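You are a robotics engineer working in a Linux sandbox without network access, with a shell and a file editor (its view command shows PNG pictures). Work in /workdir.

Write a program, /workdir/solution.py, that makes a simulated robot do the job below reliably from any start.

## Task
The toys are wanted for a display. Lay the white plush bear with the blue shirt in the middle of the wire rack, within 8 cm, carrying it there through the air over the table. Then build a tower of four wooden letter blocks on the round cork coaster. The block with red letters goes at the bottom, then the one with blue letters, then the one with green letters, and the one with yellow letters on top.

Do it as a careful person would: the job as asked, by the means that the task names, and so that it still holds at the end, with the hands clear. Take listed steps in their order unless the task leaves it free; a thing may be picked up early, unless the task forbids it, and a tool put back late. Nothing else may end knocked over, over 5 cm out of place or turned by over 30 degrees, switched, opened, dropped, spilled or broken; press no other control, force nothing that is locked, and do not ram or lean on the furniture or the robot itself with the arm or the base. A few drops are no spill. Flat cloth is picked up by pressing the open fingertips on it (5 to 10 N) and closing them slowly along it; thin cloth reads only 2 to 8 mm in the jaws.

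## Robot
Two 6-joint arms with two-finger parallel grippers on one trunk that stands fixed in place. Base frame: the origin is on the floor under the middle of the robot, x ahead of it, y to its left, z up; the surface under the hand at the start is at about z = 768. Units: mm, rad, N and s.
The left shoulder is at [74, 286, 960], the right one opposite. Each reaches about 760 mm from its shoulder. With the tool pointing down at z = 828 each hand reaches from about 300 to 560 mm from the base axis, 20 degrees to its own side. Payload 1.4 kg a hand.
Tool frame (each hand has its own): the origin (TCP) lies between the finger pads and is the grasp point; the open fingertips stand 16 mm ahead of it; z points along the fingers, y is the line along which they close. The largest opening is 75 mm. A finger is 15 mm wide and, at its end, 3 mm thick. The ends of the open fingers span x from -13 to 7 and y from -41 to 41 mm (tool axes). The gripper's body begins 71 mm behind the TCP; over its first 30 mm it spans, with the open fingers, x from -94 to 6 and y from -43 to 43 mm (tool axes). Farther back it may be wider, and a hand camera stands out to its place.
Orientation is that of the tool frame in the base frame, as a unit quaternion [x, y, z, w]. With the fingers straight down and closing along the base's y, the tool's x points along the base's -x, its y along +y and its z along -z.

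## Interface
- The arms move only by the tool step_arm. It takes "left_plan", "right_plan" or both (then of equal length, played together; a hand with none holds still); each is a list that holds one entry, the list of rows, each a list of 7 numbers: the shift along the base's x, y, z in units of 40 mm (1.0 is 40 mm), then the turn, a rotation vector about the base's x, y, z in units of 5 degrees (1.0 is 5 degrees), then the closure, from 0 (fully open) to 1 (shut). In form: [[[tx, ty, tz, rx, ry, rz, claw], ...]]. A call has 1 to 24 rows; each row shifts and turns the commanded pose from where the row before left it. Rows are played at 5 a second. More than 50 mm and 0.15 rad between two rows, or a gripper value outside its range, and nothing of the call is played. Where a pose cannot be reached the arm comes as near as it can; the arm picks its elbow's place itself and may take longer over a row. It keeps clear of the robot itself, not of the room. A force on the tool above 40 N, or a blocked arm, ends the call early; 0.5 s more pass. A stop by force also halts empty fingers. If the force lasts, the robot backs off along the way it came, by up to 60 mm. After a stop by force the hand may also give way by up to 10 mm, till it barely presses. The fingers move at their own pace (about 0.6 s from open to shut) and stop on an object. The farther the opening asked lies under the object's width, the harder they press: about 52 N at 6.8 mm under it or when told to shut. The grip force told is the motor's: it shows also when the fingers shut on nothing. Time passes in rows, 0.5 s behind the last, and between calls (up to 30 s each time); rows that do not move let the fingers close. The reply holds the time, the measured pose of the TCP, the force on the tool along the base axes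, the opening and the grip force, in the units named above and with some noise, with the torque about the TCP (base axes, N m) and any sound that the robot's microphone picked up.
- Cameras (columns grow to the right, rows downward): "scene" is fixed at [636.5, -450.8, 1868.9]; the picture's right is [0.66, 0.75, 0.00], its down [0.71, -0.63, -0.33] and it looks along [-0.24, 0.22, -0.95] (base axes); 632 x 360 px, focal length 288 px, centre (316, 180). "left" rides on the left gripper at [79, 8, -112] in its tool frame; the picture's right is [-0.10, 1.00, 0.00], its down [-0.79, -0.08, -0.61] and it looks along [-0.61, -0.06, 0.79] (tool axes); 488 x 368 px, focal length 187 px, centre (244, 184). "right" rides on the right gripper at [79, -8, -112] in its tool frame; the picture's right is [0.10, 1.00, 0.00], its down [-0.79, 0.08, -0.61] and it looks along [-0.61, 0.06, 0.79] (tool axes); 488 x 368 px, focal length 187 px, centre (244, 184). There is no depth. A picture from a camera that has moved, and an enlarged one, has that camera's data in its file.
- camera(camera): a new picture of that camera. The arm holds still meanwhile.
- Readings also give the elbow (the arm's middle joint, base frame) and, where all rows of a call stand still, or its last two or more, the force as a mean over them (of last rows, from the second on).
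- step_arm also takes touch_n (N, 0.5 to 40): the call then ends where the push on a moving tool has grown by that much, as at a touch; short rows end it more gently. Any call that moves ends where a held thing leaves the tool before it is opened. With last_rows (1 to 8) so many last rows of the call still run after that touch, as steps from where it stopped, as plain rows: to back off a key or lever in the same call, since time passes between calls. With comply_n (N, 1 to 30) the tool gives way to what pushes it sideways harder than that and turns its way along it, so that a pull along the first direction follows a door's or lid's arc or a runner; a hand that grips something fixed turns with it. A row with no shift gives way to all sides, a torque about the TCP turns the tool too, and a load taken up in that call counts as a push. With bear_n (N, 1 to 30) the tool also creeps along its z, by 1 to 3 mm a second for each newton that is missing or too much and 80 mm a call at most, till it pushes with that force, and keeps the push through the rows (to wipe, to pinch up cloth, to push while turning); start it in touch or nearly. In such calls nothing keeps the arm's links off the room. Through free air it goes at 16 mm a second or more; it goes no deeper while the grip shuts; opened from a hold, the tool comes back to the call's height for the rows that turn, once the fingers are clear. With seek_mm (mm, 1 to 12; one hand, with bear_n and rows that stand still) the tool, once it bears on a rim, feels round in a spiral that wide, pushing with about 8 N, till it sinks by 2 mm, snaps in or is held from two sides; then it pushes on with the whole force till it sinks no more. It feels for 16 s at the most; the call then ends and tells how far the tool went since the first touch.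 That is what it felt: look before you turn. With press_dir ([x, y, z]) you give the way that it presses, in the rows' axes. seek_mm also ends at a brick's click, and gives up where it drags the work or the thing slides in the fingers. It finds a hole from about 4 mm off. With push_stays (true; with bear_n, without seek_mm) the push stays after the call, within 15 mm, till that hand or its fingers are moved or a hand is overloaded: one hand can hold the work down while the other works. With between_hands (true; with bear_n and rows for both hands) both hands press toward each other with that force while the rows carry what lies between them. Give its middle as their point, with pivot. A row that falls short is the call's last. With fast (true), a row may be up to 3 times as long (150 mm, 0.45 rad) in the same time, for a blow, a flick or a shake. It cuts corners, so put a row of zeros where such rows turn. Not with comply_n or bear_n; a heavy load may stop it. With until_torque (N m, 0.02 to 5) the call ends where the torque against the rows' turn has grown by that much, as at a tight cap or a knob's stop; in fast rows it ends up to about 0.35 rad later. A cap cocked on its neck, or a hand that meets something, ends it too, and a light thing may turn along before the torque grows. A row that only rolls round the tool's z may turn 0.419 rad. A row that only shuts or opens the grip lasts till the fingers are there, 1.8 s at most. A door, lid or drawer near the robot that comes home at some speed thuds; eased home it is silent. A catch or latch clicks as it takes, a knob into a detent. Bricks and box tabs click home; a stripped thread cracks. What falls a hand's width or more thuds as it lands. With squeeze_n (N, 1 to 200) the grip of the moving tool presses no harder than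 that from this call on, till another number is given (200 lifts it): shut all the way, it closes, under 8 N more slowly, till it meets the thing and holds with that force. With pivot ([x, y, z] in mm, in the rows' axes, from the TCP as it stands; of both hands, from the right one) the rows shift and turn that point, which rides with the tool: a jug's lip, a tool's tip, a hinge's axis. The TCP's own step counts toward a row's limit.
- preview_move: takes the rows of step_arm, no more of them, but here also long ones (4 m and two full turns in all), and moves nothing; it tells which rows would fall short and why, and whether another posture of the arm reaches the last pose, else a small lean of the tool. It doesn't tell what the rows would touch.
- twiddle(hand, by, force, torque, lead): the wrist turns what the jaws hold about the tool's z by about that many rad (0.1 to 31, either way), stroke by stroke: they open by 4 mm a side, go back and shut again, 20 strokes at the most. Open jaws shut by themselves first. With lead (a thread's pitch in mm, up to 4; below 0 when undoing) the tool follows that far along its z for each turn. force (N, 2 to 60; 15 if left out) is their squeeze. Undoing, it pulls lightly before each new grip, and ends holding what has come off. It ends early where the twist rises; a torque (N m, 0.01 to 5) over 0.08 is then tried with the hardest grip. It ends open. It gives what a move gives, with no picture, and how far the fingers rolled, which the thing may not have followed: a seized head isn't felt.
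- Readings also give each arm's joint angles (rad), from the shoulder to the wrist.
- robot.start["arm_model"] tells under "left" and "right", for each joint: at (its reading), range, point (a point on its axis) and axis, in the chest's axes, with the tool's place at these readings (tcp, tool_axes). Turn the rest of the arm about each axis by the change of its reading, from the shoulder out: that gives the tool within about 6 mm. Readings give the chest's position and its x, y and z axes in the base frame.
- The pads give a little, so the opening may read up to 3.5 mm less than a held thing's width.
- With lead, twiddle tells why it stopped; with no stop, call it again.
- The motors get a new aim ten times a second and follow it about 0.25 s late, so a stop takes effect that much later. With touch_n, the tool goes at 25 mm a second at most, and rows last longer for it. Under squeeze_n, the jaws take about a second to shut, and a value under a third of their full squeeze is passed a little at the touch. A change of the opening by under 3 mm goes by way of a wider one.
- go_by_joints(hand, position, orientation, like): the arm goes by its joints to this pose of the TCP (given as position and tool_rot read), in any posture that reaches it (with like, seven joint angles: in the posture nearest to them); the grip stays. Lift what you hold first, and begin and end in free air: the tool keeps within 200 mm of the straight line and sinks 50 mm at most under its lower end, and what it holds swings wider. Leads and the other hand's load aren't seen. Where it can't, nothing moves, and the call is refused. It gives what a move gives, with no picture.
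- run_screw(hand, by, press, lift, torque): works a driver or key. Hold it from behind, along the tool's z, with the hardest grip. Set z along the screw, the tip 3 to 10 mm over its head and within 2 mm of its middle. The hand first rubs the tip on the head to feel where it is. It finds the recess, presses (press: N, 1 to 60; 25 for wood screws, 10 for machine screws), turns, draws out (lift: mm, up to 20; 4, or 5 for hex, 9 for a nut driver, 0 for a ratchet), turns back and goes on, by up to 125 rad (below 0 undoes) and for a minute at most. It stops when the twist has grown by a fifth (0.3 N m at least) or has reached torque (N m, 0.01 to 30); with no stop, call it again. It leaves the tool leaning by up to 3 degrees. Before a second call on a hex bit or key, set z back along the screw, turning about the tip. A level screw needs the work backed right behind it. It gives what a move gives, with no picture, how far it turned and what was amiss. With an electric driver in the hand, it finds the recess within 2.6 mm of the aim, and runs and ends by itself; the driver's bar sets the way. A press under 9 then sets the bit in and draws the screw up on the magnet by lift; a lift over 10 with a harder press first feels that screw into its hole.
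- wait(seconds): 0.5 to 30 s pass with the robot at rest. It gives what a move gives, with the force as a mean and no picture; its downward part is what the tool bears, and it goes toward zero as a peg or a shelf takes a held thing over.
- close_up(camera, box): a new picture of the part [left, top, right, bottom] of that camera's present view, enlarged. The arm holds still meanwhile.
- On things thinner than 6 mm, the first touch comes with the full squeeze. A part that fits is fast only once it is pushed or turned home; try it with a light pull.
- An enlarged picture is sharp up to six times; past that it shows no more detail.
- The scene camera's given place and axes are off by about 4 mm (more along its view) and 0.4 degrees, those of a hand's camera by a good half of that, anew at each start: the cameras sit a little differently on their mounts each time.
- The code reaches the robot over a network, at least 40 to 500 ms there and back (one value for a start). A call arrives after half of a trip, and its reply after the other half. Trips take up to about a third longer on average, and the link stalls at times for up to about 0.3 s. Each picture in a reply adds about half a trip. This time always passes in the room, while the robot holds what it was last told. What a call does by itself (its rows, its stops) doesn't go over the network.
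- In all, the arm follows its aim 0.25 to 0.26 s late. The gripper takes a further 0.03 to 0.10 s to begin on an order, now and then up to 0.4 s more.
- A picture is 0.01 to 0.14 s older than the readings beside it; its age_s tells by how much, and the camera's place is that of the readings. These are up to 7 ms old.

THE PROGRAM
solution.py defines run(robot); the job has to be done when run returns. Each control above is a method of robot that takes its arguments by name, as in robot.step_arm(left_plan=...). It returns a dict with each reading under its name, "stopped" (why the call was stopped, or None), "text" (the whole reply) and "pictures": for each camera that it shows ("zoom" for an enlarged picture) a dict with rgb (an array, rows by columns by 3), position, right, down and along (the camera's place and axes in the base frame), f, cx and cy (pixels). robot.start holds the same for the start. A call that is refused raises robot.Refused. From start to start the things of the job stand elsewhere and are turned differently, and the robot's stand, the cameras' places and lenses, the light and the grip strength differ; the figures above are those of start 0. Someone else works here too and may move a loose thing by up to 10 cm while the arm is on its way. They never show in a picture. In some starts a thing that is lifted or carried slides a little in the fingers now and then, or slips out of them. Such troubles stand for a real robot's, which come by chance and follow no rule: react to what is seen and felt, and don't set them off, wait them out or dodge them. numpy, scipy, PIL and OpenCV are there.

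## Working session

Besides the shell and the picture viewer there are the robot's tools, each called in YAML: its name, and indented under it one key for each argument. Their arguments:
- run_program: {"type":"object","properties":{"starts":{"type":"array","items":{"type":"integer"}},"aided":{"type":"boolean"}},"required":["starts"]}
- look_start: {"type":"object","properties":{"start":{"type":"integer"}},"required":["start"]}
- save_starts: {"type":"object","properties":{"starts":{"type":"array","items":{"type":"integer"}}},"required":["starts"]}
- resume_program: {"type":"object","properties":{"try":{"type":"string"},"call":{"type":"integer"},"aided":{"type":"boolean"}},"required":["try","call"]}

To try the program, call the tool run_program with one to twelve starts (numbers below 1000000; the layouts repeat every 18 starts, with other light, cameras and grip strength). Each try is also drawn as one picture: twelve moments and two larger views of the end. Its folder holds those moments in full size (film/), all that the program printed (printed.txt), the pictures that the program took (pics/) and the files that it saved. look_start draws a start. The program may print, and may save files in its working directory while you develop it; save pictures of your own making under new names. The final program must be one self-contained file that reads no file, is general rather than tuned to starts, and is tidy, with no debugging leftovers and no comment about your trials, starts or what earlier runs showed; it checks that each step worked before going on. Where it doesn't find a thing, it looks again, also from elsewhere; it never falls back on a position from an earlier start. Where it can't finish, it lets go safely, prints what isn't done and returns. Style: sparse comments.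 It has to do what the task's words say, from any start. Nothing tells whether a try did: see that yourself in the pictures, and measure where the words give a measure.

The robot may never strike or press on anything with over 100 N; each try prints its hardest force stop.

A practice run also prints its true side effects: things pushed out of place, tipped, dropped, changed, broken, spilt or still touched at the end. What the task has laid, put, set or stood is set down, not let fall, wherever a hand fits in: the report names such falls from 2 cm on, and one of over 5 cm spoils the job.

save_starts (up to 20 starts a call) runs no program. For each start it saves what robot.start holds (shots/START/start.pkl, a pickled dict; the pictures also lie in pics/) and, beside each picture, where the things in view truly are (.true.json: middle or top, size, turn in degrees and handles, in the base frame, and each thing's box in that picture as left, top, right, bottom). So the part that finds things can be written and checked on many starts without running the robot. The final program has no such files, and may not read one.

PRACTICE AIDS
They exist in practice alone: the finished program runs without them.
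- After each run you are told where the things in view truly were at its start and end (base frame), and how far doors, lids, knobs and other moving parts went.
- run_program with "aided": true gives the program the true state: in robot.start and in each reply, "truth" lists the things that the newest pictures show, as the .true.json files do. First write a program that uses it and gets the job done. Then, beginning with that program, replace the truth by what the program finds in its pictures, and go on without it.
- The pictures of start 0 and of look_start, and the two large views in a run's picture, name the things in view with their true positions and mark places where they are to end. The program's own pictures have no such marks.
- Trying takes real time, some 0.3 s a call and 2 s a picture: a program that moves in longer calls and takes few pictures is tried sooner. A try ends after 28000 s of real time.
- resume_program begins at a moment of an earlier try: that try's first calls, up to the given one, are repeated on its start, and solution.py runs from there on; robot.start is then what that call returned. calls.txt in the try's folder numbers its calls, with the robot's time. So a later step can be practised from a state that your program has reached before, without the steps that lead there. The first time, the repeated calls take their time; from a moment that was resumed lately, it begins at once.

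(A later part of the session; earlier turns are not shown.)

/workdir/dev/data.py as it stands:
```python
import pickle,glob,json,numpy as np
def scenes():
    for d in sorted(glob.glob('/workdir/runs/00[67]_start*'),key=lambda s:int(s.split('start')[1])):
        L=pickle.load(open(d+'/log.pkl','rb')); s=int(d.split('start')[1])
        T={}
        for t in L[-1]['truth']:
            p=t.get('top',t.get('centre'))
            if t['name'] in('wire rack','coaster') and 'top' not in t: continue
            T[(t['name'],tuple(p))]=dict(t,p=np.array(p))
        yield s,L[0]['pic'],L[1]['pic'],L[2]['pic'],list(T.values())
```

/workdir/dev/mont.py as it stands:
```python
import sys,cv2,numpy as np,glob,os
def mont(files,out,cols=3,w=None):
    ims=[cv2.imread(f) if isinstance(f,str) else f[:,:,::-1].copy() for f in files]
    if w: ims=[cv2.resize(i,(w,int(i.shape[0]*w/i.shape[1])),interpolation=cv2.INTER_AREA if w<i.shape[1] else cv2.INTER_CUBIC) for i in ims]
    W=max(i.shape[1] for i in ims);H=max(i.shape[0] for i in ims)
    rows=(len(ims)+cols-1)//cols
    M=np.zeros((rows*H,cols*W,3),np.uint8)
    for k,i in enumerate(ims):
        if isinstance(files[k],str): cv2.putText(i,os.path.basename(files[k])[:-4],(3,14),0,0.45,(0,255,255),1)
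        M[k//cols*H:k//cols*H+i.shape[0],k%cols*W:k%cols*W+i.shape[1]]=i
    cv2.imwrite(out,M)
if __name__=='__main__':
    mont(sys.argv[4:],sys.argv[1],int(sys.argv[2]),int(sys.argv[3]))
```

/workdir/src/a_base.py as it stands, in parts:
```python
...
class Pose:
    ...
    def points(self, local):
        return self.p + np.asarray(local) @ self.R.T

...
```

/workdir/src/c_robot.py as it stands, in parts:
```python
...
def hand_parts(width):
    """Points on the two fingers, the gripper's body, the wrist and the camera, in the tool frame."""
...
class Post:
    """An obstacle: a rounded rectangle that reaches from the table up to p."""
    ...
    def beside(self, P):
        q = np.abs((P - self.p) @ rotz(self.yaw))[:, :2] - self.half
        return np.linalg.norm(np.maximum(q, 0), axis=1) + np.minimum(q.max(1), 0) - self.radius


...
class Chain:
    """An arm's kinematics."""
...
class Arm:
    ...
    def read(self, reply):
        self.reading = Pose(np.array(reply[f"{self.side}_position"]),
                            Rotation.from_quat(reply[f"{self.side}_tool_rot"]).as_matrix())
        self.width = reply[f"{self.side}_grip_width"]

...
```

```bash
cd /workdir && cat src/c_robot.py
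```

```text
# ---------------------------------------------------------------- room for the hand

def box_points(x, y, z, step):
    return grid(*(np.linspace(a, b, int((b - a) / step) + 2) for a, b in (x, y, z)))


def hand_parts(width):
    """Points on the two fingers, the gripper's body, the wrist and the camera, in the tool frame."""
    finger = np.array([(x, width / 2 + outer * np.interp(z, (-65, 16), (35, 3)), z)
                       for z in np.linspace(-65, 16, 11)
                       for x in np.linspace(np.interp(z, (-65, -55, -35, 16), (-100, -80, -55, -13)), 7, 5)
                       for outer in (0, 1)])
    return [finger, finger * [1, -1, 1], box_points((-100, 7), (-62, 62), (-100, -65), 20),
            box_points((-85, 0), (-40, 40), (-240, -100), 30), box_points((0, 105), (-24, 24), (-138, -104), 18)]


@dataclass
class Post:
    """An obstacle: a rounded rectangle that reaches from the table up to p."""
    p: np.ndarray
    yaw: float
    half: tuple
    radius: float = 0.0

    def beside(self, P):
        q = np.abs((P - self.p) @ rotz(self.yaw))[:, :2] - self.half
        return np.linalg.norm(np.maximum(q, 0), axis=1) + np.minimum(q.max(1), 0) - self.radius


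def block_posts(block):
    return [Post(block.p + HALF * UP, block.yaw, (HALF, HALF))]


def coaster_posts(coaster):
    return [Post(coaster.p, 0, (0, 0), COASTER_R)]


def bear_posts(bear):
    return [Post(bear.points([-36, 0, 42]), bear.yaw, (0, 10), 40),
            Post(bear.points([45, 0, 28]), bear.yaw, (25, 35), 25)]


def rack_posts(rack):
    u, v = RACK_HALF
    return [Post(at_height(rack.points([x, y, 0]), TABLE + RACK_TOP), rack.yaw, half, 6)
            for x, y, half in ((u, 0, (0, 100)), (-u, 0, (0, 100)), (0, v, (120, 0)), (0, -v, (120, 0)))]


def clearance(P, posts):
    return min((np.maximum(post.beside(P), P[:, 2] - post.p[2]).min() for post in posts), default=np.inf)


def lift_needed(P, posts, margin):
    ground = np.full(len(P), TABLE)
    for post in posts:
        near = post.beside(P) < margin
        ground[near] = np.maximum(ground[near], post.p[2])
    return (ground + margin - P[:, 2]).max()


# ---------------------------------------------------------------- cameras and arms

class Camera:
    def __init__(self, robot, name):
        self.robot, self.name = robot, name
        self.whole = View.of(robot.start["pictures"][name])

    def crop(self, corner, zoom):
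        size = self.whole.size / zoom
        corner = np.clip(corner, 0, self.whole.size - size)
        box = np.r_[corner, np.minimum(corner + size, self.whole.size)].tolist()
        return View.of(self.robot.close_up(camera=self.name, box=box)["pictures"]["zoom"])

    def look(self, p, radius):
        zoom = np.clip(self.whole.size[1] / (2 * radius * self.whole.scale(p)), 1, 6)
        return self.crop(self.whole.project(p) - self.whole.size / zoom / 2, zoom)

    def scan(self, area, detail=1.1):
        """One view of the area with so many pixels a mm, pieced together from close-ups."""
        whole = self.whole
        P = box_points(area[::2], area[1::2], (TABLE, TABLE + 60), 20)
        P = P[whole.shows(P)]
        if not len(P):
            return None
        uv = whole.project(P)
        zoom = np.clip(detail / whole.scale(P.mean(0)), 1, 6)
        low, high, tile = uv.min(0), uv.max(0) + 1, whole.size / zoom
        centre, size = (whole.centre - low) * zoom, ((high - low) * zoom).astype(int) + 1
        sheet = np.full((size[1], size[0], 4), 90, np.uint8)
        counts = np.ceil((high - low) / (tile - 1)).astype(int)
        for corner in grid(*map(np.linspace, low, np.maximum(high - tile, low), counts)):
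            if ((uv >= corner) & (uv <= corner + tile)).all(1).sum() > min(12, len(P) // 20):
                part = self.crop(corner, zoom)
                k = whole.f * zoom / part.f
                cv2.warpAffine(np.dstack([part.rgb, part.hidden]), np.c_[k * np.eye(2), centre - k * part.centre],
                               tuple(size.tolist()), sheet, cv2.INTER_NEAREST, cv2.BORDER_TRANSPARENT)
        view = View(sheet[..., :3], self.whole.eye, whole.f * zoom, centre)
        view.hidden = np.ascontiguousarray(sheet[..., 3])
        return view


class HandCamera(Camera):
    def __init__(self, arm):
        super().__init__(arm.robot, arm.side)
        self.arm, self.mount = arm, arm.reading.local(self.whole.eye)

    def follow(self):
        self.whole.eye = self.arm.pose.place(self.mount)

    def crop(self, corner, zoom):
        view = super().crop(corner, zoom)
        self.arm.reading = view.eye.place(self.mount.inverse())
        self.follow()
        view.eye = self.whole.eye
        return view.hiding(self.arm.pose.points(part) for part in hand_parts(self.arm.width)[:3])


class Chain:
    """An arm's kinematics."""

    def __init__(self, start, side):
        model, chest = start["arm_model"][side], Pose(np.array(start["chest position"]), np.array(start["chest axes"]).T)
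        joints = [i for i, axis in enumerate(model["axis"]) if norm(axis) > 0.5]
        self.home, limits, points, axes = (np.array(model[k])[joints] for k in ("at", "range", "point", "axis"))
        self.low, self.high = limits[:, 0] + 0.1, limits[:, 1] - 0.1
        self.points, self.axes = chest.points(points), axes @ chest.R.T / np.linalg.norm(axes, axis=1)[:, None]
        self.tool = chest.place(Pose(np.array(model["tcp"]), Rotation.from_matrix(np.transpose(model["tool_axes"])).as_matrix()))

    def azimuth(self, p):
        return heading(p - self.points[0])

    def forward(self, q):
        R, t, points, axes = np.eye(3), np.zeros(3), [], []
        for point, axis, angle in zip(self.points, self.axes, q - self.home):
            points.append(R @ point + t)
            axes.append(R @ axis)
            turn = rotv(axes[-1] * angle)
            R, t = turn @ R, turn @ (t - points[-1]) + points[-1]
        return Pose(t, R).place(self.tool), np.array(points), np.array(axes)

    def inverse(self, pose):
        """The joint angles for a pose, or None where it is out of reach."""
        swing = self.azimuth(pose.p) - self.azimuth(self.tool.p)
        q = self.home.copy()
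        q[0] += swing * self.axes[0, 2]
        q[-1] = wrap(q[-1] + (pose.yaw - self.tool.yaw - swing) * np.sign(self.axes[-1, 2]))
        for _ in range(25):
            q = np.clip(q, self.low, self.high)
            tool, points, axes = self.forward(q)
            error = np.r_[pose.p - tool.p, 200 * logr(pose.R @ tool.R.T)]
            if norm(error) < 0.3:
                return q
            J = np.r_[np.cross(axes, tool.p - points).T, 200 * axes.T]
            step = np.linalg.solve(J.T @ J + 200 * np.eye(6), J.T @ error)
            q = q + step * min(1, 0.5 / np.abs(step).max())
        return None


@dataclass
class Load:
    """What a hand carries: its size about the grip, where the tool took it up, a block's pose in the tool."""
    radius: float
    depth: float
    home: Pose
    block: Pose = None


class Arm:
    """An arm whose readings are put right, by shift and twist, from what its camera sees."""

    def __init__(self, robot, side):
        self.robot, self.side, self.sign = robot, side, 1 if side == "left" else -1
        self.chain = Chain(robot.start, side)
        self.shift, self.twist = np.zeros(3), np.eye(3)
        self.read(robot.start)
        self.aim, self.claw, self.load = self.reading, 0.0, None
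        self.camera = HandCamera(self)

    def read(self, reply):
        self.reading = Pose(np.array(reply[f"{self.side}_position"]),
                            Rotation.from_quat(reply[f"{self.side}_tool_rot"]).as_matrix())
        self.width = reply[f"{self.side}_grip_width"]

    def as_true(self, pose):
        return Pose(pose.p + self.shift, pose.R @ self.twist)

    def as_read(self, pose):
        return Pose(pose.p - self.shift, pose.R @ self.twist.T)

    @property
    def pose(self):
        return self.as_true(self.reading)

    def true_up(self, seen, known):
        pose = known.place(seen.local(self.pose))
        self.shift, self.twist = pose.p - self.reading.p, self.reading.R.T @ pose.R
        self.camera.follow()

    def reaches(self, pose):
        return self.chain.inverse(self.as_read(pose)) is not None

    def within_reach(self, pose):
        """The pose, leaning away from the shoulder as far as it takes to reach it."""
        axis = rotz(self.chain.azimuth(pose.p))[:, 1]
        for lean in np.arange(0, 0.8, 0.06):
            leaning = Pose(pose.p, rotv(-lean * axis) @ pose.R)
            if self.reaches(leaning):
                return leaning
        raise Setback(f"a place is out of the {self.side} arm's reach")

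    def play(self, poses, step, touch=None):
        """Aim at these poses in turn. Tells whether a touch ended the move."""
        aims, rows = [self.aim], []
        for pose in map(self.as_read, poses):
            last = aims[-1]
            shift, turn = pose.p - last.p, logr(pose.R @ last.R.T)
            n = int(max(norm(shift) / step, norm(turn) / 0.13)) + 1
            aims += [Pose(last.p + t * shift, rotv(t * turn) @ last.R) for t in np.arange(1, n + 1) / n]
            rows += [np.r_[shift / n / 40, np.degrees(turn) / n / 5, self.claw].tolist()] * n
        options = {"touch_n": touch} if touch else {}
        for i in range(0, len(rows), 24):
            reply = self.robot.step_arm(**{f"{self.side}_plan": [rows[i:i + 24]]}, **options)
            self.read(reply)
            self.camera.follow()
            self.aim, stopped = aims[i:i + 25][-1], reply["stopped"]
            touched = bool(touch and stopped and "as was asked" in stopped)
            if touched:
                nearest = min(aims, key=lambda aim: norm(aim.p - self.reading.p))
                self.aim = replace(nearest, p=at_height(nearest.p, self.reading.p[2]))
            elif stopped:
                self.aim = self.reading
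            if self.load and self.width < 2:
                self.load = None
                raise Setback("the load slipped out")
            if touched:
                return True
            if stopped:
                raise Setback(stopped)
        return False

    def grip(self, width):
        self.claw = 1 - width / OPEN
        if width:
            self.load = None
        self.play([self.as_true(self.aim)] * (2 if width else 4), 1)

    def approach(self, pose, step=10, touch=None):
        """Move by what is missing to the pose, so that the joints' lag drops out."""
        now, aim = self.pose, self.as_true(self.aim)
        return self.play([Pose(aim.p + pose.p - now.p, pose.R @ now.R.T @ aim.R)], step, touch)

    def outline(self, pose):
        P = pose.points(np.vstack(hand_parts(self.width)))
        if self.load:
            r = self.load.radius
            base = box_points((-r, r), (-r, r), (-self.load.depth, 0), 16)
            P = np.r_[P, pose.p + base[np.hypot(base[:, 0], base[:, 1]) <= r + 8]]
        return P

    def travel(self, goal, posts, margin=30, lowest=TABLE):
        """Go to the goal, or as far above it as the obstacles ask, rising over what is in the way."""
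        start, goal = self.as_true(self.aim), self.within_reach(goal)
        ends = [self.chain.inverse(self.as_read(pose)) for pose in (start, goal)]
        n = int(max(start.apart(goal) / 25, start.angle(goal) / 0.1)) + 2
        if ends[0] is None:
            ends[0] = self.chain.inverse(self.as_read(self.within_reach(start)))
        path = [self.as_true(self.chain.forward(q)[0]) for q in np.linspace(*ends, n)]
        z = np.array([max(pose.p[2] + max(lift_needed(self.outline(pose), posts, margin), 0), lowest) for pose in path])
        ridge = np.minimum(np.maximum.accumulate(z), np.maximum.accumulate(z[::-1])[::-1])
        path = [pose.raised(h - pose.p[2]) for pose, h in zip(path, maximum_filter(ridge, 3))]
        rise = [start.raised(h) for h in np.arange(25, path[0].p[2] - start.p[2], 25)]
        path = rise + path[:1] + path + [path[-1], path[-1].raised(z[-1] - path[-1].p[2])]
        self.play([self.within_reach(pose) for pose in path], 45)

    def park(self, posts):
        spot = self.chain.points[0] + [10, 220 * self.sign, 0]
        goal = Pose(at_height(spot, TABLE + 232), hand_rot(self.chain.azimuth(spot), 0.09))
        if norm(self.pose.p - goal.p) > 60:
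            self.travel(goal, posts, lowest=TABLE + 170)
```

```bash
cd /workdir && cat src/d_job.py
```

```text
# ---------------------------------------------------------------- the job

@dataclass
class Stance:
    """A way to have the tool at a thing."""
    cost: float
    thing: Pose
    hold: Pose
    width: float

    @property
    def tool(self):
        return self.thing.place(self.hold)


# Poses of the tool in a thing's frame, each with its cost.
BLOCK_HOLDS = [(15 * abs(lean - 0.25), Pose(6 * UP, hand_rot(0, lean))) for lean in (0.1, 0.25, 0.37, 0.5, 0.62)]
BEAR_HOLDS = [(20 * lean + 3 * yaw, Pose(np.array([-5.0, 0, 0]), hand_rot(yaw, lean)))
              for lean in (0.1, 0.25, 0.4, 0.55) for yaw in (0, np.pi)]


def quarter_turns(block):
    return [block.turned(k * np.pi / 2) for k in range(4)]


def best_stance(arm, things, hold, size, posts, headroom):
    """The roomiest way within reach to have the tool, at this hold, on one of the thing's poses."""
    stances = []
    for thing in things:
        tool = thing.place(hold)
        askew = abs(wrap(tool.yaw + np.pi - arm.chain.azimuth(tool.p)))
        for width in (OPEN, 62, 52):
            room = min(clearance(tool.points(np.vstack(hand_parts(width))), posts), (width - size) / 2 + 2, 22)
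            cost = 22 - room + 6 * max(7 - room, 0) + 2 * askew ** 2 + thing.apart(things[0]) / 3
            if room > 0:
                stances.append(Stance(cost, thing, hold, width))
    tried = []
    for stance in sorted(stances, key=lambda s: s.cost):
        if stance.thing not in tried:
            tried.append(stance.thing)
            if arm.reaches(stance.tool.raised(headroom)) and arm.reaches(stance.tool):
                return stance
    return None


class Job:
    def __init__(self, robot):
        self.scene = Camera(robot, "scene")
        self.arms = [Arm(robot, side) for side in ("left", "right")]
        self.bear = self.rack = self.coaster = None
        self.loose, self.tower, self.blanks = [], [], []
        self.bear_laid = False
        self.setbacks, self.chance = 0, np.random.default_rng(0)

    def posts(self, without=None, above=TABLE):
        kinds = [(self.bear, bear_posts), (self.rack, rack_posts), (self.coaster, coaster_posts)]
        kinds += [(block, block_posts) for block in self.loose + self.tower]
        return [post for thing, shape in kinds if thing and thing is not without
                for post in shape(thing) if post.p[2] > above + 2]

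    def missing_colours(self):
        return [colour for colour in ORDER if all(b.colour != colour for b in self.loose + self.tower)]

    def left_to_do(self):
        steps = [] if self.bear_laid else ["lay the bear in the rack"]
        return steps + [f"stack the {colour} block" for colour in ORDER[len(self.tower):]]

    # ------------------------------------------------------------ finding things

    def views(self, area):
        """Views of the table from the fixed camera and then, while more are asked for, from the hands."""
        for part in (area, IN_REACH):
            yield self.scene, self.scene.scan(part), part
        for arm in self.arms:
            for azimuth in np.radians([45, -5, -50]) * arm.sign:
                spot = at_height(arm.chain.points[0], TABLE + 230) + rotz(azimuth) @ [390, 0, 0]
                arm.travel(Pose(spot, hand_rot(azimuth, 0.6)), self.posts(), lowest=TABLE + 200)
                self.true_up_nearby(arm)
                yield arm.camera, arm.camera.scan(around(spot, 280)), around(spot, 280)
            arm.park(self.posts())

    def survey(self):
        """Find what the next step needs, with the arms out of the picture."""
        for arm in self.arms:
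            arm.park(self.posts())
        with_bear = not self.bear_laid or len(self.tower) == len(ORDER)
        known, self.loose = self.loose, []
        bear = rack = coaster = top_seen = None
        for camera, view, area in self.views(RIGHT_AND_FRONT if with_bear else FRONT):
            if view is None:
                continue
            if with_bear:
                self.rack = (rack := rack or find_rack(view, area)) or self.rack
                self.bear = (bear := bear or self.locate_bear(view, area)) or self.bear
            if not self.tower:
                self.coaster = (coaster := coaster or self.locate_coaster(camera, view, area)) or self.coaster
            top_seen = self.locate_blocks(camera, view, area, known) or top_seen
            lost = [name for name, thing in (("bear", bear), ("rack", rack)) if with_bear and not thing]
            lost += [] if coaster or self.tower else ["coaster"]
            lost += [f"{colour} block" for colour in ORDER[len(self.tower):][:1]
                     if all(block.colour not in (colour, None) for block in self.loose)]
            if not lost:
                break
        if self.tower and not top_seen and not self.strays() and not self.inspect(self.tower[-1], [self.tower[-1].colour]):
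            raise Setback(f"the {self.tower.pop().colour} block is no longer on the tower")
        if lost:
            raise Setback("not found: " + ", ".join(lost))
        if with_bear and self.bear.apart(self.rack) > 55:
            self.bear_laid = False

    def locate_bear(self, view, area):
        bear = find_bear(view, area)
        if bear and self.rack and (np.abs(self.rack.local(bear).p[:2]) < RACK_HALF).all():
            bear.p = view.onto(bear.p, bear.p[2] + RACK_FLOOR)
        return bear

    def locate_coaster(self, camera, view, area):
        coaster = find_coaster(view, area)
        if coaster:
            near = camera.look(coaster.p, 70)
            fit = fit_coaster(near, coaster)
            coaster.p = near.onto(fit.p, coaster.p[2]) if fit else coaster.p
        return coaster

    def locate_blocks(self, camera, view, area, known):
        """Add the loose blocks in the view. Tells whether it shows the tower's top too."""
        def lies_at(top, block, within=9):
            return norm((view.onto(top, block.p[2] + HALF) - block.p)[:2]) < within

        top_seen = False
        for square in find_squares(view, area):
            if any(lies_at(square.p, block, 28) for block in self.loose):
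                continue
            former = next((b for b in self.tower[-1:] + known if lies_at(square.p, b)), None)
            level = former.p[2] if former else self.resting_level(view, square.p)
            block = Pose(view.onto(square.p, level + HALF) - HALF * UP, square.R, square.score)
            near = camera.look(block.p, 45)
            fit = identify(near, block, ORDER)
            if fit:
                block = Pose(near.onto(fit.points(HALF * UP), level + HALF) - HALF * UP, rotz(fit.yaw), 1, fit.colour)
            if former in self.tower and block.colour in (None, former.colour):
                top_seen = True
                continue
            if former in self.tower:
                block = block.raised(SIDE)
            elif former:
                block.colour = former.colour
            if block.colour in self.missing_colours():
                self.loose.append(block)
            elif not block.colour and self.may_be_block(view, square, block):
                self.loose.append(block)
        unnamed = [block for block in self.loose if not block.colour][len(self.missing_colours()):]
        self.loose = [block for block in self.loose if block not in unnamed]
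        return top_seen

    def may_be_block(self, view, square, block):
        on_bear = self.bear and clearance(block.p[None], bear_posts(self.bear)) < -8
        return (square.score > 0.22 and not on_bear and in_sight(view, square.p, self.tower)
                and all(block.apart(blank) > 12 for blank in self.blanks))

    def resting_level(self, view, top):
        """The height of a block's middle, on the highest thing that would bear it along this line of sight."""
        bases = [(block.raised(HALF), HALF) for block in self.tower[-1:]] + [(self.coaster, COASTER_R)]
        for base, radius in bases:
            if base and norm((view.onto(top, base.p[2] + SIDE) - base.p)[:2]) < radius:
                return base.p[2] + HALF
        return TABLE + HALF

    def strays(self):
        return [block for block in self.loose if block.apart(self.coaster) < COASTER_R + 8]

    def sight(self, arm, block, reach, colours=None):
        """Find a block in the hand's picture, and put the arm's readings right by it."""
        view = arm.camera.look(block.p, reach + 35)
        for colour in colours or [block.colour]:
            seen = seek_standing(view, replace(block, colour=colour), reach)
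            if seen:
                block.colour = colour
                self.true_up(arm, seen, block)
                return True
        return False

    def true_up(self, arm, seen, block):
        seen.R = squared(seen.R, block.R)
        pose = block.place(seen.local(arm.pose))
        if pose.angle(arm.reading) > 0.2:
            block.R = seen.R
        if abs(pose.p[2] - arm.reading.p[2]) > 24:
            block.p = seen.p
            raise Setback(f"the {block.colour} block lies at another height than it seemed")
        arm.true_up(seen, block)

    def true_up_nearby(self, arm):
        whole = arm.camera.whole.hiding(arm.pose.points(part) for part in hand_parts(arm.width)[:3])
        shown = [block for block in self.loose + self.tower[-1:]
                 if block.colour and whole.shows(block.points(box_points(*[(-22, 22)] * 3, 50)), 10).all()]
        shown.sort(key=arm.pose.apart)
        return any(self.sight(arm, block, 40 + block.apart(arm.pose) / 10) for block in shown[:2])

    def inspect(self, block, colours):
        """Have the nearer hand see whether a block of one of these colours is there."""
        arm = min(self.arms, key=lambda a: norm(a.chain.points[0] - block.p))
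        found = False
        for aside in (0, 0.6):
            yaw = arm.chain.azimuth(block.p) + aside
            arm.travel(Pose(block.p + 70 * UP - rotz(yaw) @ [30, 0, 0], hand_rot(yaw, 0.35)), self.posts())
            if found := self.sight(arm, block, 50, colours):
                break
        arm.park(self.posts())
        return found

    def block_of(self, colour):
        for block in [b for b in self.loose if not b.colour]:
            if colour in self.missing_colours() and not self.inspect(block, self.missing_colours()):
                self.loose.remove(block)
                self.blanks.append(block)
        for block in self.loose:
            if block.colour == colour:
                return block
        raise Setback(f"the {colour} block was not where it seemed to be")

    # ------------------------------------------------------------ planning

    def plan(self, thing, poses, goals, holds, size):
        """The arm and stance that best serve both to take the thing up and to set it down."""
        plans = []
        for arm in self.arms:
            for extra, hold in holds:
                pick = best_stance(arm, poses, hold, size, self.posts(thing, thing.p[2] - HALF), 50)
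                place = pick and best_stance(arm, goals, hold, size, self.posts(thing, goals[0].p[2] - HALF), 45)
                if place:
                    whim = 6 * min(self.setbacks, 3) * self.chance.random()
                    plans.append((pick.cost + place.cost + extra + whim, arm, pick))
        return min(plans, key=lambda plan: plan[0], default=(0, None, None))[1:]

    def free_spot(self, block):
        """A place on the table, within both arms' reach, with room round it."""
        spots = box_points((340, 440), (-120, 120), (TABLE + HALF,) * 2, 20)
        room = np.min([post.beside(spots) for post in self.posts(block)], 0)
        merit = np.minimum(room, 70) - np.abs(spots[:, 1]) / 10
        return Pose(spots[merit.argmax()], rotz(np.pi / 4))

    # ------------------------------------------------------------ the bear

    def bear_goals(self, arm_azimuth):
        out = rotz(arm_azimuth)[:, 0]
        middle = self.rack.p + (NECK_Z + 3) * UP
        return [Pose(middle + offset * out, rotz(arm_azimuth + turn))
                for offset in (0, -20, 20) for turn in np.arange(-np.pi, np.pi, np.pi / 8)]

    def lay_bear(self):
        self.bear_laid = False
        nearer = min(self.arms, key=lambda a: norm(a.chain.points[0] - self.rack.p))
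        azimuth = nearer.chain.azimuth(self.rack.p)
        arm, stance = self.plan(self.bear, [self.bear], self.bear_goals(azimuth), BEAR_HOLDS, 52)
        if not arm:
            raise Setback("no way to take the bear to the rack")
        self.take_bear(arm, stance.hold)
        place = best_stance(arm, self.bear_goals(azimuth), stance.hold, 52, self.posts(self.bear, TABLE + 50), 45)
        if not place:
            raise Setback("no room for the hand in the rack")
        arm.travel(place.tool.raised(150), self.posts(self.bear), 20)
        self.check_rack()
        arm.play([arm.within_reach(place.tool.raised(h)) for h in (125, 100, 75, 60)], 20)
        self.check_rack()
        self.lower(arm, place.tool)
        self.bear, self.bear_laid = place.thing, True

    def take_bear(self, arm, hold):
        arm.grip(OPEN)
        arm.travel(self.bear.place(hold).raised(130), self.posts())
        self.true_up_nearby(arm)
        for height, leeway in ((75, 45), (45, 20), (0, 20)):
            view = arm.camera.look(self.bear.p, 200)
            seen = find_bear(view, around(self.bear.p, 130), self.bear.p[2] - NECK_Z)
            if not seen or seen.apart(self.bear) > leeway or seen.angle(self.bear) > 0.45:
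                raise Setback("the bear has moved")
            if height > 45:
                arm.true_up(replace(seen, R=self.bear.R), self.bear)
            arm.approach(arm.within_reach(self.bear.place(hold).raised(height)))
        if not shows_bear(arm.camera.look(self.bear.p, 200), self.bear):
            raise Setback("the bear is not between the fingers")
        arm.grip(0)
        if arm.width < 3:
            raise Setback("the fingers missed the bear")
        arm.load = Load(95, 80, arm.pose)
        arm.approach(arm.pose.raised(45))
        carried = arm.pose.place(hold.inverse())
        if not shows_bear(arm.camera.look(carried.p, 200), carried):
            raise Setback("the bear hangs badly")

    def check_rack(self):
        area = around(self.rack.p, 260)
        view = self.scene.scan(area, 0.7)
        seen = view and find_rack(view, area, self.rack.yaw + np.linspace(-0.2, 0.2, 13))
        if seen and seen.apart(self.rack) > 35:
            self.rack = seen
            raise Setback("the rack has moved")

    def lower(self, arm, tool):
        """Lower the load by touch and let go."""
        if not arm.approach(tool.raised(14), 5, touch=9):
            arm.approach(tool.raised(-2), 2, touch=6)
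        arm.grip(OPEN)

    # ------------------------------------------------------------ the blocks

    def stack(self):
        """Put the next block on the tower, or first move a block that is in the way."""
        colour = ORDER[len(self.tower)]
        block = self.block_of(colour)
        stray = max(self.strays(), key=lambda b: (round(b.p[2]), b is not block), default=block)
        if stray is not block:
            return self.set_aside(stray)
        if self.tower:
            base, goal = self.tower[-1], self.tower[-1].raised(SIDE)
        else:
            farther = max(self.arms, key=lambda a: norm(a.chain.points[0] - self.coaster.p))
            base, goal = self.coaster, Pose(self.coaster.p + HALF * UP, rotz(farther.chain.azimuth(self.coaster.p)))
        arm, stance = self.plan(block, quarter_turns(block), quarter_turns(goal), BLOCK_HOLDS, SIDE)
        if not arm:
            return self.set_aside(block)
        self.take_block(arm, block, stance)
        self.set_on(arm, block, base, goal)

    def set_aside(self, block):
        if not block.colour and not self.inspect(block, self.missing_colours()):
            self.blanks.append(block)
            return
        goals = quarter_turns(self.free_spot(block))
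        arm, stance = self.plan(block, quarter_turns(block), goals, BLOCK_HOLDS, SIDE)
        if not arm:
            raise Setback(f"no way to take the {block.colour} block")
        self.take_block(arm, block, stance)
        place = best_stance(arm, goals, self.held(arm).local(arm.pose), SIDE, self.posts(), 45)
        if not place:
            raise Setback(f"no way to set the {block.colour} block down")
        arm.travel(place.tool.raised(30), self.posts(), 20)
        self.lower(arm, place.tool)

    def take_block(self, arm, block, stance):
        block.R = stance.thing.R
        arm.grip(stance.width)
        arm.travel(stance.tool.raised(80), self.posts())
        if not self.sight(arm, block, 50):
            colour, block.colour = block.colour, None
            raise Setback(f"the {colour} block is not where it was")
        for _ in range(8):
            tool = block.place(stance.hold)
            miss = arm.pose.p - tool.p
            lined_up = norm(miss[:2]) < 3 and arm.pose.angle(tool) < 0.04
            if miss[2] < 4 and norm(miss[:2]) < 6:
                break
            arm.approach(arm.within_reach(tool.raised(0 if lined_up and miss[2] < 60 or miss[2] < 20 else 42)))
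            if not self.sight(arm, block, 8):
                raise Setback(f"the {block.colour} block has moved")
        else:
            raise Setback(f"could not line up with the {block.colour} block")
        arm.grip(0)
        if not SIDE - 6 < arm.width < SIDE + 4:
            raise Setback(f"the fingers missed the {block.colour} block")
        arm.load = Load(24, 26, arm.pose, arm.pose.local(block))
        self.loose.remove(block)

    def held(self, arm, view=None):
        """The block in the fingers, as it sits now."""
        guess = arm.pose.place(arm.load.block)
        view = copy.copy(view or arm.camera.look(guess.p, 50))
        view.hidden = np.zeros_like(view.hidden)
        guess = arm.pose.place(arm.load.block)
        block = fit_cube(view, guess)
        if not block or block.score < 0.8:
            shifts = grid(np.arange(-16, 17, 1.6), (-2, 0, 2), np.arange(-16, 25, 1.6)) @ arm.pose.R.T
            turns = np.outer(np.arange(-0.8, 0.81, 0.1), arm.pose.R[:, 1])
            block = best_of([block, seek_cube(view, guess, shifts, turns)])
        if not block:
            raise Setback(f"the {guess.colour} block is not seen in the fingers")
        block.R = squared(block.R, rotz(arm.pose.yaw + np.pi))
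        arm.load.block = arm.pose.local(block)
        return block

    def sight_base(self, arm, view, base, block, reach):
        """Put the arm's readings right by what the held block is to stand on."""
        if base is self.coaster:
            seen = seek_coaster(view, base, reach, [block])
        elif reach > 8:
            seen = seek_standing(view, base, reach, [block])
        else:
            seen = fit_cube(view, base, [block], (10, 0.01)) or seek_standing(view, base, reach, [block])
        if not seen:
            raise Setback("what the block is to stand on is not where it was")
        arm.true_up(seen, base)

    def set_on(self, arm, block, base, goal):
        """Carry the held block over its base, line it up by eye, set it down and check it."""
        posts = self.posts(above=goal.p[2] - HALF)
        place = best_stance(arm, quarter_turns(goal), arm.load.block.inverse(), SIDE, posts, 45)
        if not place:
            raise Setback("no room for the hand at the tower")
        goal, reach, pushes = place.thing, 22, 0
        arm.travel(place.tool.raised(32), self.posts(), 20)
        for step in range(16):
            view = arm.camera.look(goal.p, 75 if base is self.coaster else 40 + reach)
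            self.sight_base(arm, view, base, self.held(arm, view), reach)
            block, reach = arm.pose.place(arm.load.block), 8
            gap, off = block.p[2] - goal.p[2], block.apart(goal)
            lined_up = off < (1.5 + step / 4 if gap > 8 else 4.5) and block.angle(goal) < 0.04
            if lined_up and (gap < 0.7 or pushes == 3):
                break
            aim = 13 if not lined_up or gap > 22 else 4 if gap > 8 else -1
            pushes = pushes + 1 if aim < 0 else 0
            tool = goal.raised(aim).place(arm.load.block.inverse())
            if not arm.reaches(tool):
                raise Setback("the block has turned too far in the fingers")
            arm.approach(tool if gap > 3 or lined_up else arm.pose.raised(12), 6 if aim > 4 else 2.5)
        else:
            raise Setback("could not line the block up")
        arm.grip(place.width)
        block = Pose(at_height(block.p, goal.p[2]), rotz(block.yaw), colour=block.colour)
        self.tower.append(block)
        arm.approach(arm.pose.raised(45))
        seen = seek_standing(arm.camera.look(block.p, 50), block, 12)
        if not seen or norm(seen.p - block.p) > 8:
            self.loose.append(self.tower.pop())
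            raise Setback(f"the {block.colour} block did not stay where it was set")

    # ------------------------------------------------------------ the whole

    def let_go(self, arm):
        """Put a load back where it came from, or else down where it is, and open the fingers."""
        try:
            if arm.load:
                home = arm.load.home
                arm.travel(home.raised(30), self.posts(self.bear if not arm.load.block else None), 20)
                self.lower(arm, home)
        except Setback:
            if arm.load:
                arm.approach(arm.pose.raised(TABLE + HALF - arm.pose.p[2]), 4, touch=6)
        if arm.claw == 1:
            arm.grip(OPEN)

    def step(self):
        """Do the next thing. Tells whether there was any left."""
        for arm in self.arms:
            self.let_go(arm)
        self.survey()
        if not self.bear_laid:
            self.lay_bear()
        elif len(self.tower) < len(ORDER):
            self.stack()
        else:
            return False
        return True


def run(robot):
    job = Job(robot)
    for _ in range(24):
        to_do = len(job.left_to_do())
        try:
            if not job.step():
                print("Done: the bear lies in the rack and the tower stands on the coaster.")
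                return
        except (Setback, robot.Refused) as trouble:
            print(f"Looking again: {trouble}.")
        job.setbacks = 0 if len(job.left_to_do()) < to_do else job.setbacks + 1
        if job.setbacks > 6:
            break
    for arm in job.arms:
        with suppress(Setback, robot.Refused):
            job.let_go(arm)
        with suppress(Setback, robot.Refused):
            arm.park(job.posts())
    print("Not done: " + (", ".join(job.left_to_do()) or "the last check") + ".")
```

```bash
cd /workdir && cat dev/c5.py; python3 - <<'E'
import pickle,re
D=pickle.load(open('runs/011_start41/prev.pkl','rb'))
print(D[0][5][:900])
for x,y,rel,lean,R,t in D:
    m=re.findall(r'rows? (\d+)[^(]*\(([^;)]*)',t)
    print(x,y,rel,lean,[(970-10*int(a),b[:38]) for a,b in m][:1])
E
```

```text
import pickle,re
def run(robot):
    job=Job(robot)
    for a in job.arms: a.park([])
    a=job.arms[0]; out=[]
    def rows(poses):
        last=a.aim; R=[]
        for p in poses:
            R.append(np.r_[(p.p-last.p)/40,np.degrees(logr(p.R@last.R.T))/5,0].tolist()); last=p
        return R
    a.travel(Pose(np.array([330.,200,940]),hand_rot(-0.3,0.25)),[])
    first=True
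    for x,y in ((205,113),(205,40),(205,-60),(205,200),(205,300),(240,113),(240,200),(240,300),(170,0),(170,100),(275,200),(275,300)):
        for rel in (0,0.7,-0.7):
            for lean in (0.0,0.25,0.5):
                R=hand_rot(a.chain.azimuth(np.array([x,y,0.]))+rel,lean)
                P=[Pose(np.array([x,y,z],float),R) for z in np.arange(960,770,-10)]
                r=robot.preview_move(left_plan=[rows(P)])
                if first: print({k:v for k,v in r.items()}); first=False
                out.append((x,y,rel,lean,R,r['text']))
    pickle.dump(out,open('prev.pkl','wb'))
left hand would fall short: row 14, 15, 16, 17, 18, 19 (row 14: the arm would meet the robot's body; short by 8.0 mm and 0.0 rad; no clear posture reaches the last pose from here; it does with the tool turned by [-0.157, 0.209, 0.0] rad about the base axes)
205 113 0 0.0 [(830, "row 14: the arm would meet the robot's")]
205 113 0 0.25 [(840, "row 13: the arm would meet the robot's")]
205 113 0 0.5 [(840, "row 13: the arm would meet the robot's")]
205 113 0.7 0.0 []
205 113 0.7 0.25 []
205 113 0.7 0.5 [(810, "row 16: the arm would meet the robot's")]
205 113 -0.7 0.0 [(860, "row 11: the arm would meet the robot's")]
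205 113 -0.7 0.25 [(860, "row 11: the arm would meet the robot's")]
205 113 -0.7 0.5 [(860, "row 11: the arm would meet the robot's")]
205 40 0 0.0 [(840, "row 13: the arm would meet the robot's")]
205 40 0 0.25 [(850, "row 12: the arm would meet the robot's")]
205 40 0 0.5 [(850, "row 12: the arm would meet the robot's")]
205 40 0.7 0.0 []
205 40 0.7 0.25 [(800, "row 17: the arm would meet the robot's")]
205 40 0.7 0.5 [(820, "row 15: the arm would meet the robot's")]
205 40 -0.7 0.0 [(860, "row 11: the arm would meet the robot's")]
205 40 -0.7 0.25 [(860, "row 11: the arm would meet the robot's")]
205 40 -0.7 0.5 [(860, "row 11: the arm would meet the robot's")]
205 -60 0 0.0 [(850, "row 12: the arm would meet the robot's")]
205 -60 0 0.25 [(850, "row 12: the arm would meet the robot's")]
205 -60 0 0.5 [(850, "row 12: the arm would meet the robot's")]
205 -60 0.7 0.0 []
205 -60 0.7 0.25 [(810, "row 16: the arm would meet the robot's")]
205 -60 0.7 0.5 [(830, "row 14: the arm would meet the robot's")]
205 -60 -0.7 0.0 [(860, "row 11: the arm would meet the robot's")]
205 -60 -0.7 0.25 [(860, "row 11: the arm would meet the robot's")]
205 -60 -0.7 0.5 [(860, "row 11: the arm would meet the robot's")]
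205 200 0 0.0 [(780, "row 19: the arm would meet the robot's")]
205 200 0 0.25 [(910, "row 6: the arm would meet the robot's ")]
205 200 0 0.5 [(950, "row 2: the arm would meet the robot's ")]
205 200 0.7 0.0 []
205 200 0.7 0.25 [(790, "row 18: the arm would meet the robot's")]
205 200 0.7 0.5 [(830, "row 14: the arm would meet the robot's")]
205 200 -0.7 0.0 [(860, "row 11: the arm would meet the robot's")]
205 200 -0.7 0.25 [(860, "row 11: the arm would meet the robot's")]
205 200 -0.7 0.5 [(860, "row 11: the arm would meet the robot's")]
205 300 0 0.0 [(900, "row 7: the arm would meet the robot's ")]
205 300 0 0.25 [(940, "row 3: the arm would meet the robot's ")]
205 300 0 0.5 [(960, "row 1: the arm would meet the robot's ")]
205 300 0.7 0.0 [(810, "row 16: the arm would meet the robot's")]
205 300 0.7 0.25 [(830, "row 14: the arm would meet the robot's")]
205 300 0.7 0.5 [(840, "row 13: the arm would meet the robot's")]
205 300 -0.7 0.0 [(810, "row 16: the arm would meet the robot's")]
205 300 -0.7 0.25 [(830, "row 14: the arm would meet the robot's")]
205 300 -0.7 0.5 [(840, "row 13: the arm would meet the robot's")]
240 113 0 0.0 []
240 113 0 0.25 []
240 113 0 0.5 [(800, "row 17: the arm would meet the robot's")]
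240 113 0.7 0.0 []
240 113 0.7 0.25 []
240 113 0.7 0.5 [(800, "row 17: the arm would meet the robot's")]
240 113 -0.7 0.0 []
240 113 -0.7 0.25 []
240 113 -0.7 0.5 []
240 200 0 0.0 []
240 200 0 0.25 []
240 200 0 0.5 [(920, "row 5: the arm would meet the robot's ")]
240 200 0.7 0.0 []
240 200 0.7 0.25 []
240 200 0.7 0.5 [(800, "row 17: the arm would meet the robot's")]
240 200 -0.7 0.0 []
240 200 -0.7 0.25 []
240 200 -0.7 0.5 []
240 300 0 0.0 []
240 300 0 0.25 [(900, "row 7: the arm would meet the robot's ")]
240 300 0 0.5 [(950, "row 2: the arm would meet the robot's ")]
240 300 0.7 0.0 []
240 300 0.7 0.25 []
240 300 0.7 0.5 [(800, "row 17: the arm would meet the robot's")]
240 300 -0.7 0.0 []
240 300 -0.7 0.25 []
240 300 -0.7 0.5 [(800, "row 17: the arm would meet the robot's")]
170 0 0 0.0 [(870, "row 10: the arm would meet the robot's")]
170 0 0 0.25 [(870, "row 10: the arm would meet the robot's")]
170 0 0 0.5 [(870, "row 10: the arm would meet the robot's")]
170 0 0.7 0.0 [(870, "row 10: the arm would meet the robot's")]
170 0 0.7 0.25 [(870, "row 10: the arm would meet the robot's")]
170 0 0.7 0.5 [(870, "row 10: the arm would meet the robot's")]
170 0 -0.7 0.0 [(870, "row 10: the arm would meet the robot's")]
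170 0 -0.7 0.25 [(870, "row 10: the arm would meet the robot's")]
170 0 -0.7 0.5 [(870, "row 10: the arm would meet the robot's")]
170 100 0 0.0 [(870, "row 10: the arm would meet the robot's")]
170 100 0 0.25 [(870, "row 10: the arm would meet the robot's")]
170 100 0 0.5 [(870, "row 10: the arm would meet the robot's")]
170 100 0.7 0.0 [(870, "row 10: the arm would meet the robot's")]
170 100 0.7 0.25 [(870, "row 10: the arm would meet the robot's")]
170 100 0.7 0.5 [(870, "row 10: the arm would meet the robot's")]
170 100 -0.7 0.0 [(870, "row 10: the arm would meet the robot's")]
170 100 -0.7 0.25 [(870, "row 10: the arm would meet the robot's")]
170 100 -0.7 0.5 [(870, "row 10: the arm would meet the robot's")]
275 200 0 0.0 []
275 200 0 0.25 []
275 200 0 0.5 [(800, "row 17: the arm would meet the robot's")]
275 200 0.7 0.0 []
275 200 0.7 0.25 []
275 200 0.7 0.5 [(800, "row 17: the arm would meet the robot's")]
275 200 -0.7 0.0 []
275 200 -0.7 0.25 []
275 200 -0.7 0.5 []
275 300 0 0.0 []
275 300 0 0.25 []
275 300 0 0.5 [(910, "row 6: the arm would meet the robot's ")]
275 300 0.7 0.0 []
275 300 0.7 0.25 []
275 300 0.7 0.5 [(800, "row 17: the arm would meet the robot's")]
275 300 -0.7 0.0 []
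275 300 -0.7 0.25 []
275 300 -0.7 0.5 [(790, "row 18: the arm would meet the robot's")]
```

```bash
cd /workdir && cat dev/ed.py dev/load.py dev/t12.py; ls shots | head -30; ls runs/010_start41; grep -n "out of reach" runs/010_start41/printed.txt | head -5 | cut -c1-600
```

```text
def ed(f,*pairs):
    f='/workdir/src/'+{'a':'a_base','b':'b_vision','c':'c_robot','d':'d_job'}[f]+'.py'; s=open(f).read()
    for a,b in pairs:
        if isinstance(a,tuple):
            i=s.index(a[0]); j=s.index(a[1],i); s=s[:i]+b+s[j:]
        else:
            assert s.count(a)==1,(s.count(a),a); s=s.replace(a,b)
    open(f,'w').write(s)
import sys,glob,time,pickle
sys.path[:0]=['/workdir/dev']
from mont import mont
from data import *
for f in sorted(glob.glob('/workdir/src/*.py')): exec(compile(open(f).read(),f,'exec'))
np.set_printoptions(precision=1,suppress=True,linewidth=200)
def unplain(x):
    if isinstance(x,dict): return Pose(**x)
    if isinstance(x,list): return [unplain(y) for y in x]
    return x
def dump(run):
    d=glob.glob(f'/workdir/runs/{run}*')[0]
    for name,n,rgb,hid,(p,R,f,c),args,r in pickle.load(open(d+'/dump.pkl','rb')):
        v=View(cv2.imdecode(rgb,1),Pose(p,R),f,c); v.hidden=cv2.imdecode(hid,0); v.n=n
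        yield name,v,unplain(args),unplain(r)
def drawn(v,cubes=(),col=(0,255,255)):
    im=v.rgb.copy(); im[cv2.morphologyEx(v.hidden,cv2.MORPH_GRADIENT,np.ones((2,2)))>0]=(255,0,255)
    for c in cubes:
        if isinstance(c,Pose) and c.colour:
            for u in v.project(painted_lines(v,c)[0]): cv2.circle(im,tuple(int(round(x)) for x in u),1,col,-1)
    cv2.putText(im,str(v.n),(3,16),0,0.6,(255,255,255),2)
    return im
exec(open('dev/load.py').read())
import types
for s,w,b,r,T in scenes():
    st=pickle.load(open(f'shots/{s%18}/start.pkl','rb'))
    j=Job(types.SimpleNamespace(start=st)); tr=lambda n:[t for t in T if t['name']==n]
    t=tr('wire rack')[0]; j.rack=Pose(t['p'],rotz(np.radians(t['yaw']))); j.bear=Pose(tr('plush toy')[0]['p'],rotz(0.9)); j.coaster=Pose(tr('coaster')[0]['p'],np.eye(3))
    B={tuple(t['p']):t for t in tr('letter block')}
    j.loose=[Pose(t['p'],rotz(np.radians(t['yaw'])),colour=c) for t,c in zip(B.values(),ORDER)]
    t0=time.time()
    az=j.arms[1].chain.azimuth(j.rack.p); arm,stn=j.plan(j.bear,[j.bear],j.bear_goals(az),BEAR_HOLDS,52)
    lean=lambda stn: round(np.degrees(np.arccos(-stn.hold.R[2,2])))
    pl=best_stance(arm,j.bear_goals(az),stn.hold,52,j.posts(j.bear,TABLE+50),45)
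    o=f'{s} bear {arm.side} {lean(stn)} c{stn.cost:.0f}/{pl.cost:.0f} off{pl.thing.apart(j.rack):.0f} {time.time()-t0:.1f}s |'
    j.bear=pl.thing
    far=max(j.arms,key=lambda a:norm(a.chain.points[0]-j.coaster.p)); goal=Pose(j.coaster.p+HALF*UP,rotz(far.chain.azimuth(j.coaster.p)))
    for bl in list(j.loose):
        arm,stn=j.plan(bl,quarter_turns(bl),quarter_turns(goal),BLOCK_HOLDS,SIDE)
        o+=f' {arm.side[0]} {lean(stn)} c{stn.cost:.0f} w{stn.width:.0f} |' if arm else ' NONE |'
        j.loose.remove(bl); j.tower.append(goal); goal=goal.raised(SIDE)
    print(o,'%.1f'%(time.time()-t0))
0
1
10
11
12
13
14
15
16
17
2
3
4
5
6
7
8
9
calls.txt
dump.pkl
film
film.png
pics
printed.txt
solution.py
57:   #60 move t=111.6 left rows 5 at [206.8, 112.3, 857.5] w 74.9 F [-0.8, 1.6, 1.9]  left hand out of reach, approached as far as the arm can: row 3 (row 3: the arm would meet the robot's body; short by 7.0 mm and 0.0 rad)
60:   #62 move t=112.8 left rows 3 at [206.8, 112.4, 857.5] w 74.9 F [-0.8, -0.1, 1.1]  left hand out of reach, approached as far as the arm can: row 1 (row 1: the arm would meet the robot's body; short by 8.0 mm and 0.017 rad)
63:   #64 move t=114.0 left rows 3 at [206.8, 112.4, 857.4] w 74.9 F [-0.7, 0.4, 1.1]  left hand out of reach, approached as far as the arm can: row 1 (row 1: the arm would meet the robot's body; short by 9.0 mm and 0.017 rad)
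66:   #66 move t=115.2 left rows 3 at [206.7, 112.5, 857.4] w 74.9 F [-0.7, 0.3, 1.1]  left hand out of reach, approached as far as the arm can: row 1 (row 1: the arm would meet the robot's body; short by 8.0 mm and 0.017 rad)
69:   #68 move t=116.3 left rows 3 at [206.7, 112.5, 857.3] w 74.9 F [-0.4, 0.3, 1.6]  left hand out of reach, approached as far as the arm can: row 1 (row 1: the arm would meet the robot's body; short by 8.0 mm and 0.017 rad)
```

```bash
cd /workdir && cat > dev/t14.py <<'E'
exec(open('dev/load.py').read())
import re,types
D=pickle.load(open('runs/011_start41/prev.pkl','rb'))
st=pickle.load(open('shots/5/start.pkl','rb'))
for s in range(0,18,3):
    q=pickle.load(open(f'shots/{s}/start.pkl','rb')); print(q['chest position'], Chain(q,'left').points[:2].round(0).tolist())
H=np.vstack(hand_parts(75))
obs=[]
for x,y,rel,lean,R,t in D:
    m=re.findall(r'\(row (\d+)',t)
    z=970-10*int(m[0]) if m else 770
    obs.append((x,y,rel,lean,R,z))
def pred(o,X0,Z0,m,r,Z1,H=H):
    x,y,rel,lean,R,_=o
    P=np.array([x,y,0])+H@R.T
    posts=[Post(np.array([X0-200.,0,Z0]),0,(200,600)),Post(np.array([74.,286,Z1]),0,(0,0),r)]
    z=-1e9
    for post in posts:
        near=post.beside(P)<0
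        if near.any(): z=max(z,(post.p[2]-P[near,2]).max())
    return np.clip(z,775,965)
best=[]
for X0 in range(150,196,5):
  for Z0 in range(820,870,5):
    for r in (40,50,60,70,80,90):
      for Z1 in (900,940,980,1020):
        e=np.array([pred(o,X0,Z0,0,r,Z1)-(o[5]+5) for o in obs]); best.append((np.abs(e).mean(),X0,Z0,r,Z1))
best.sort(); print(best[:5])
_,X0,Z0,r,Z1=best[0]
for o in obs:
    p=pred(o,X0,Z0,0,r,Z1)
    if abs(p-o[5]-5)>10: print(o[:4],o[5]+5,round(p))
E
python3 dev/t14.py
```

```text
[0.0, 0.0, 959.9] [[60.0, 300.0, 919.0], [74.0, 286.0, 960.0]]
[-0.1, 0.1, 960.1] [[60.0, 300.0, 919.0], [73.0, 285.0, 960.0]]
[-0.0, 0.1, 959.9] [[60.0, 300.0, 919.0], [77.0, 289.0, 960.0]]
[0.0, 0.1, 960.0] [[60.0, 300.0, 919.0], [77.0, 289.0, 960.0]]
[0.0, 0.1, 960.0] [[60.0, 300.0, 919.0], [74.0, 286.0, 960.0]]
[-0.0, 0.0, 959.9] [[60.0, 300.0, 919.0], [78.0, 291.0, 960.0]]
[(np.float64(6.1238516659421025), 160, 855, 40, 980), (np.float64(6.270594233558863), 160, 855, 40, 1020), (np.float64(6.445998198193341), 165, 850, 40, 980), (np.float64(6.546444469513805), 165, 850, 40, 1020), (np.float64(6.5810009388427195), 160, 860, 40, 980)]
(205, 113, -0.7, 0.0) 865 855
(205, 40, 0.7, 0.25) 805 794
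(205, 200, 0, 0.0) 785 798
(205, 200, 0, 0.5) 955 939
(205, 200, 0.7, 0.25) 795 780
(205, 200, 0.7, 0.5) 835 814
(205, 200, -0.7, 0.0) 865 855
(205, 300, 0, 0.0) 905 876
(205, 300, 0, 0.25) 945 905
(205, 300, 0, 0.5) 965 939
(240, 200, -0.7, 0.5) 775 801
(240, 300, 0, 0.5) 955 939
(275, 300, 0, 0.5) 915 814
(275, 300, -0.7, 0.5) 795 814
```

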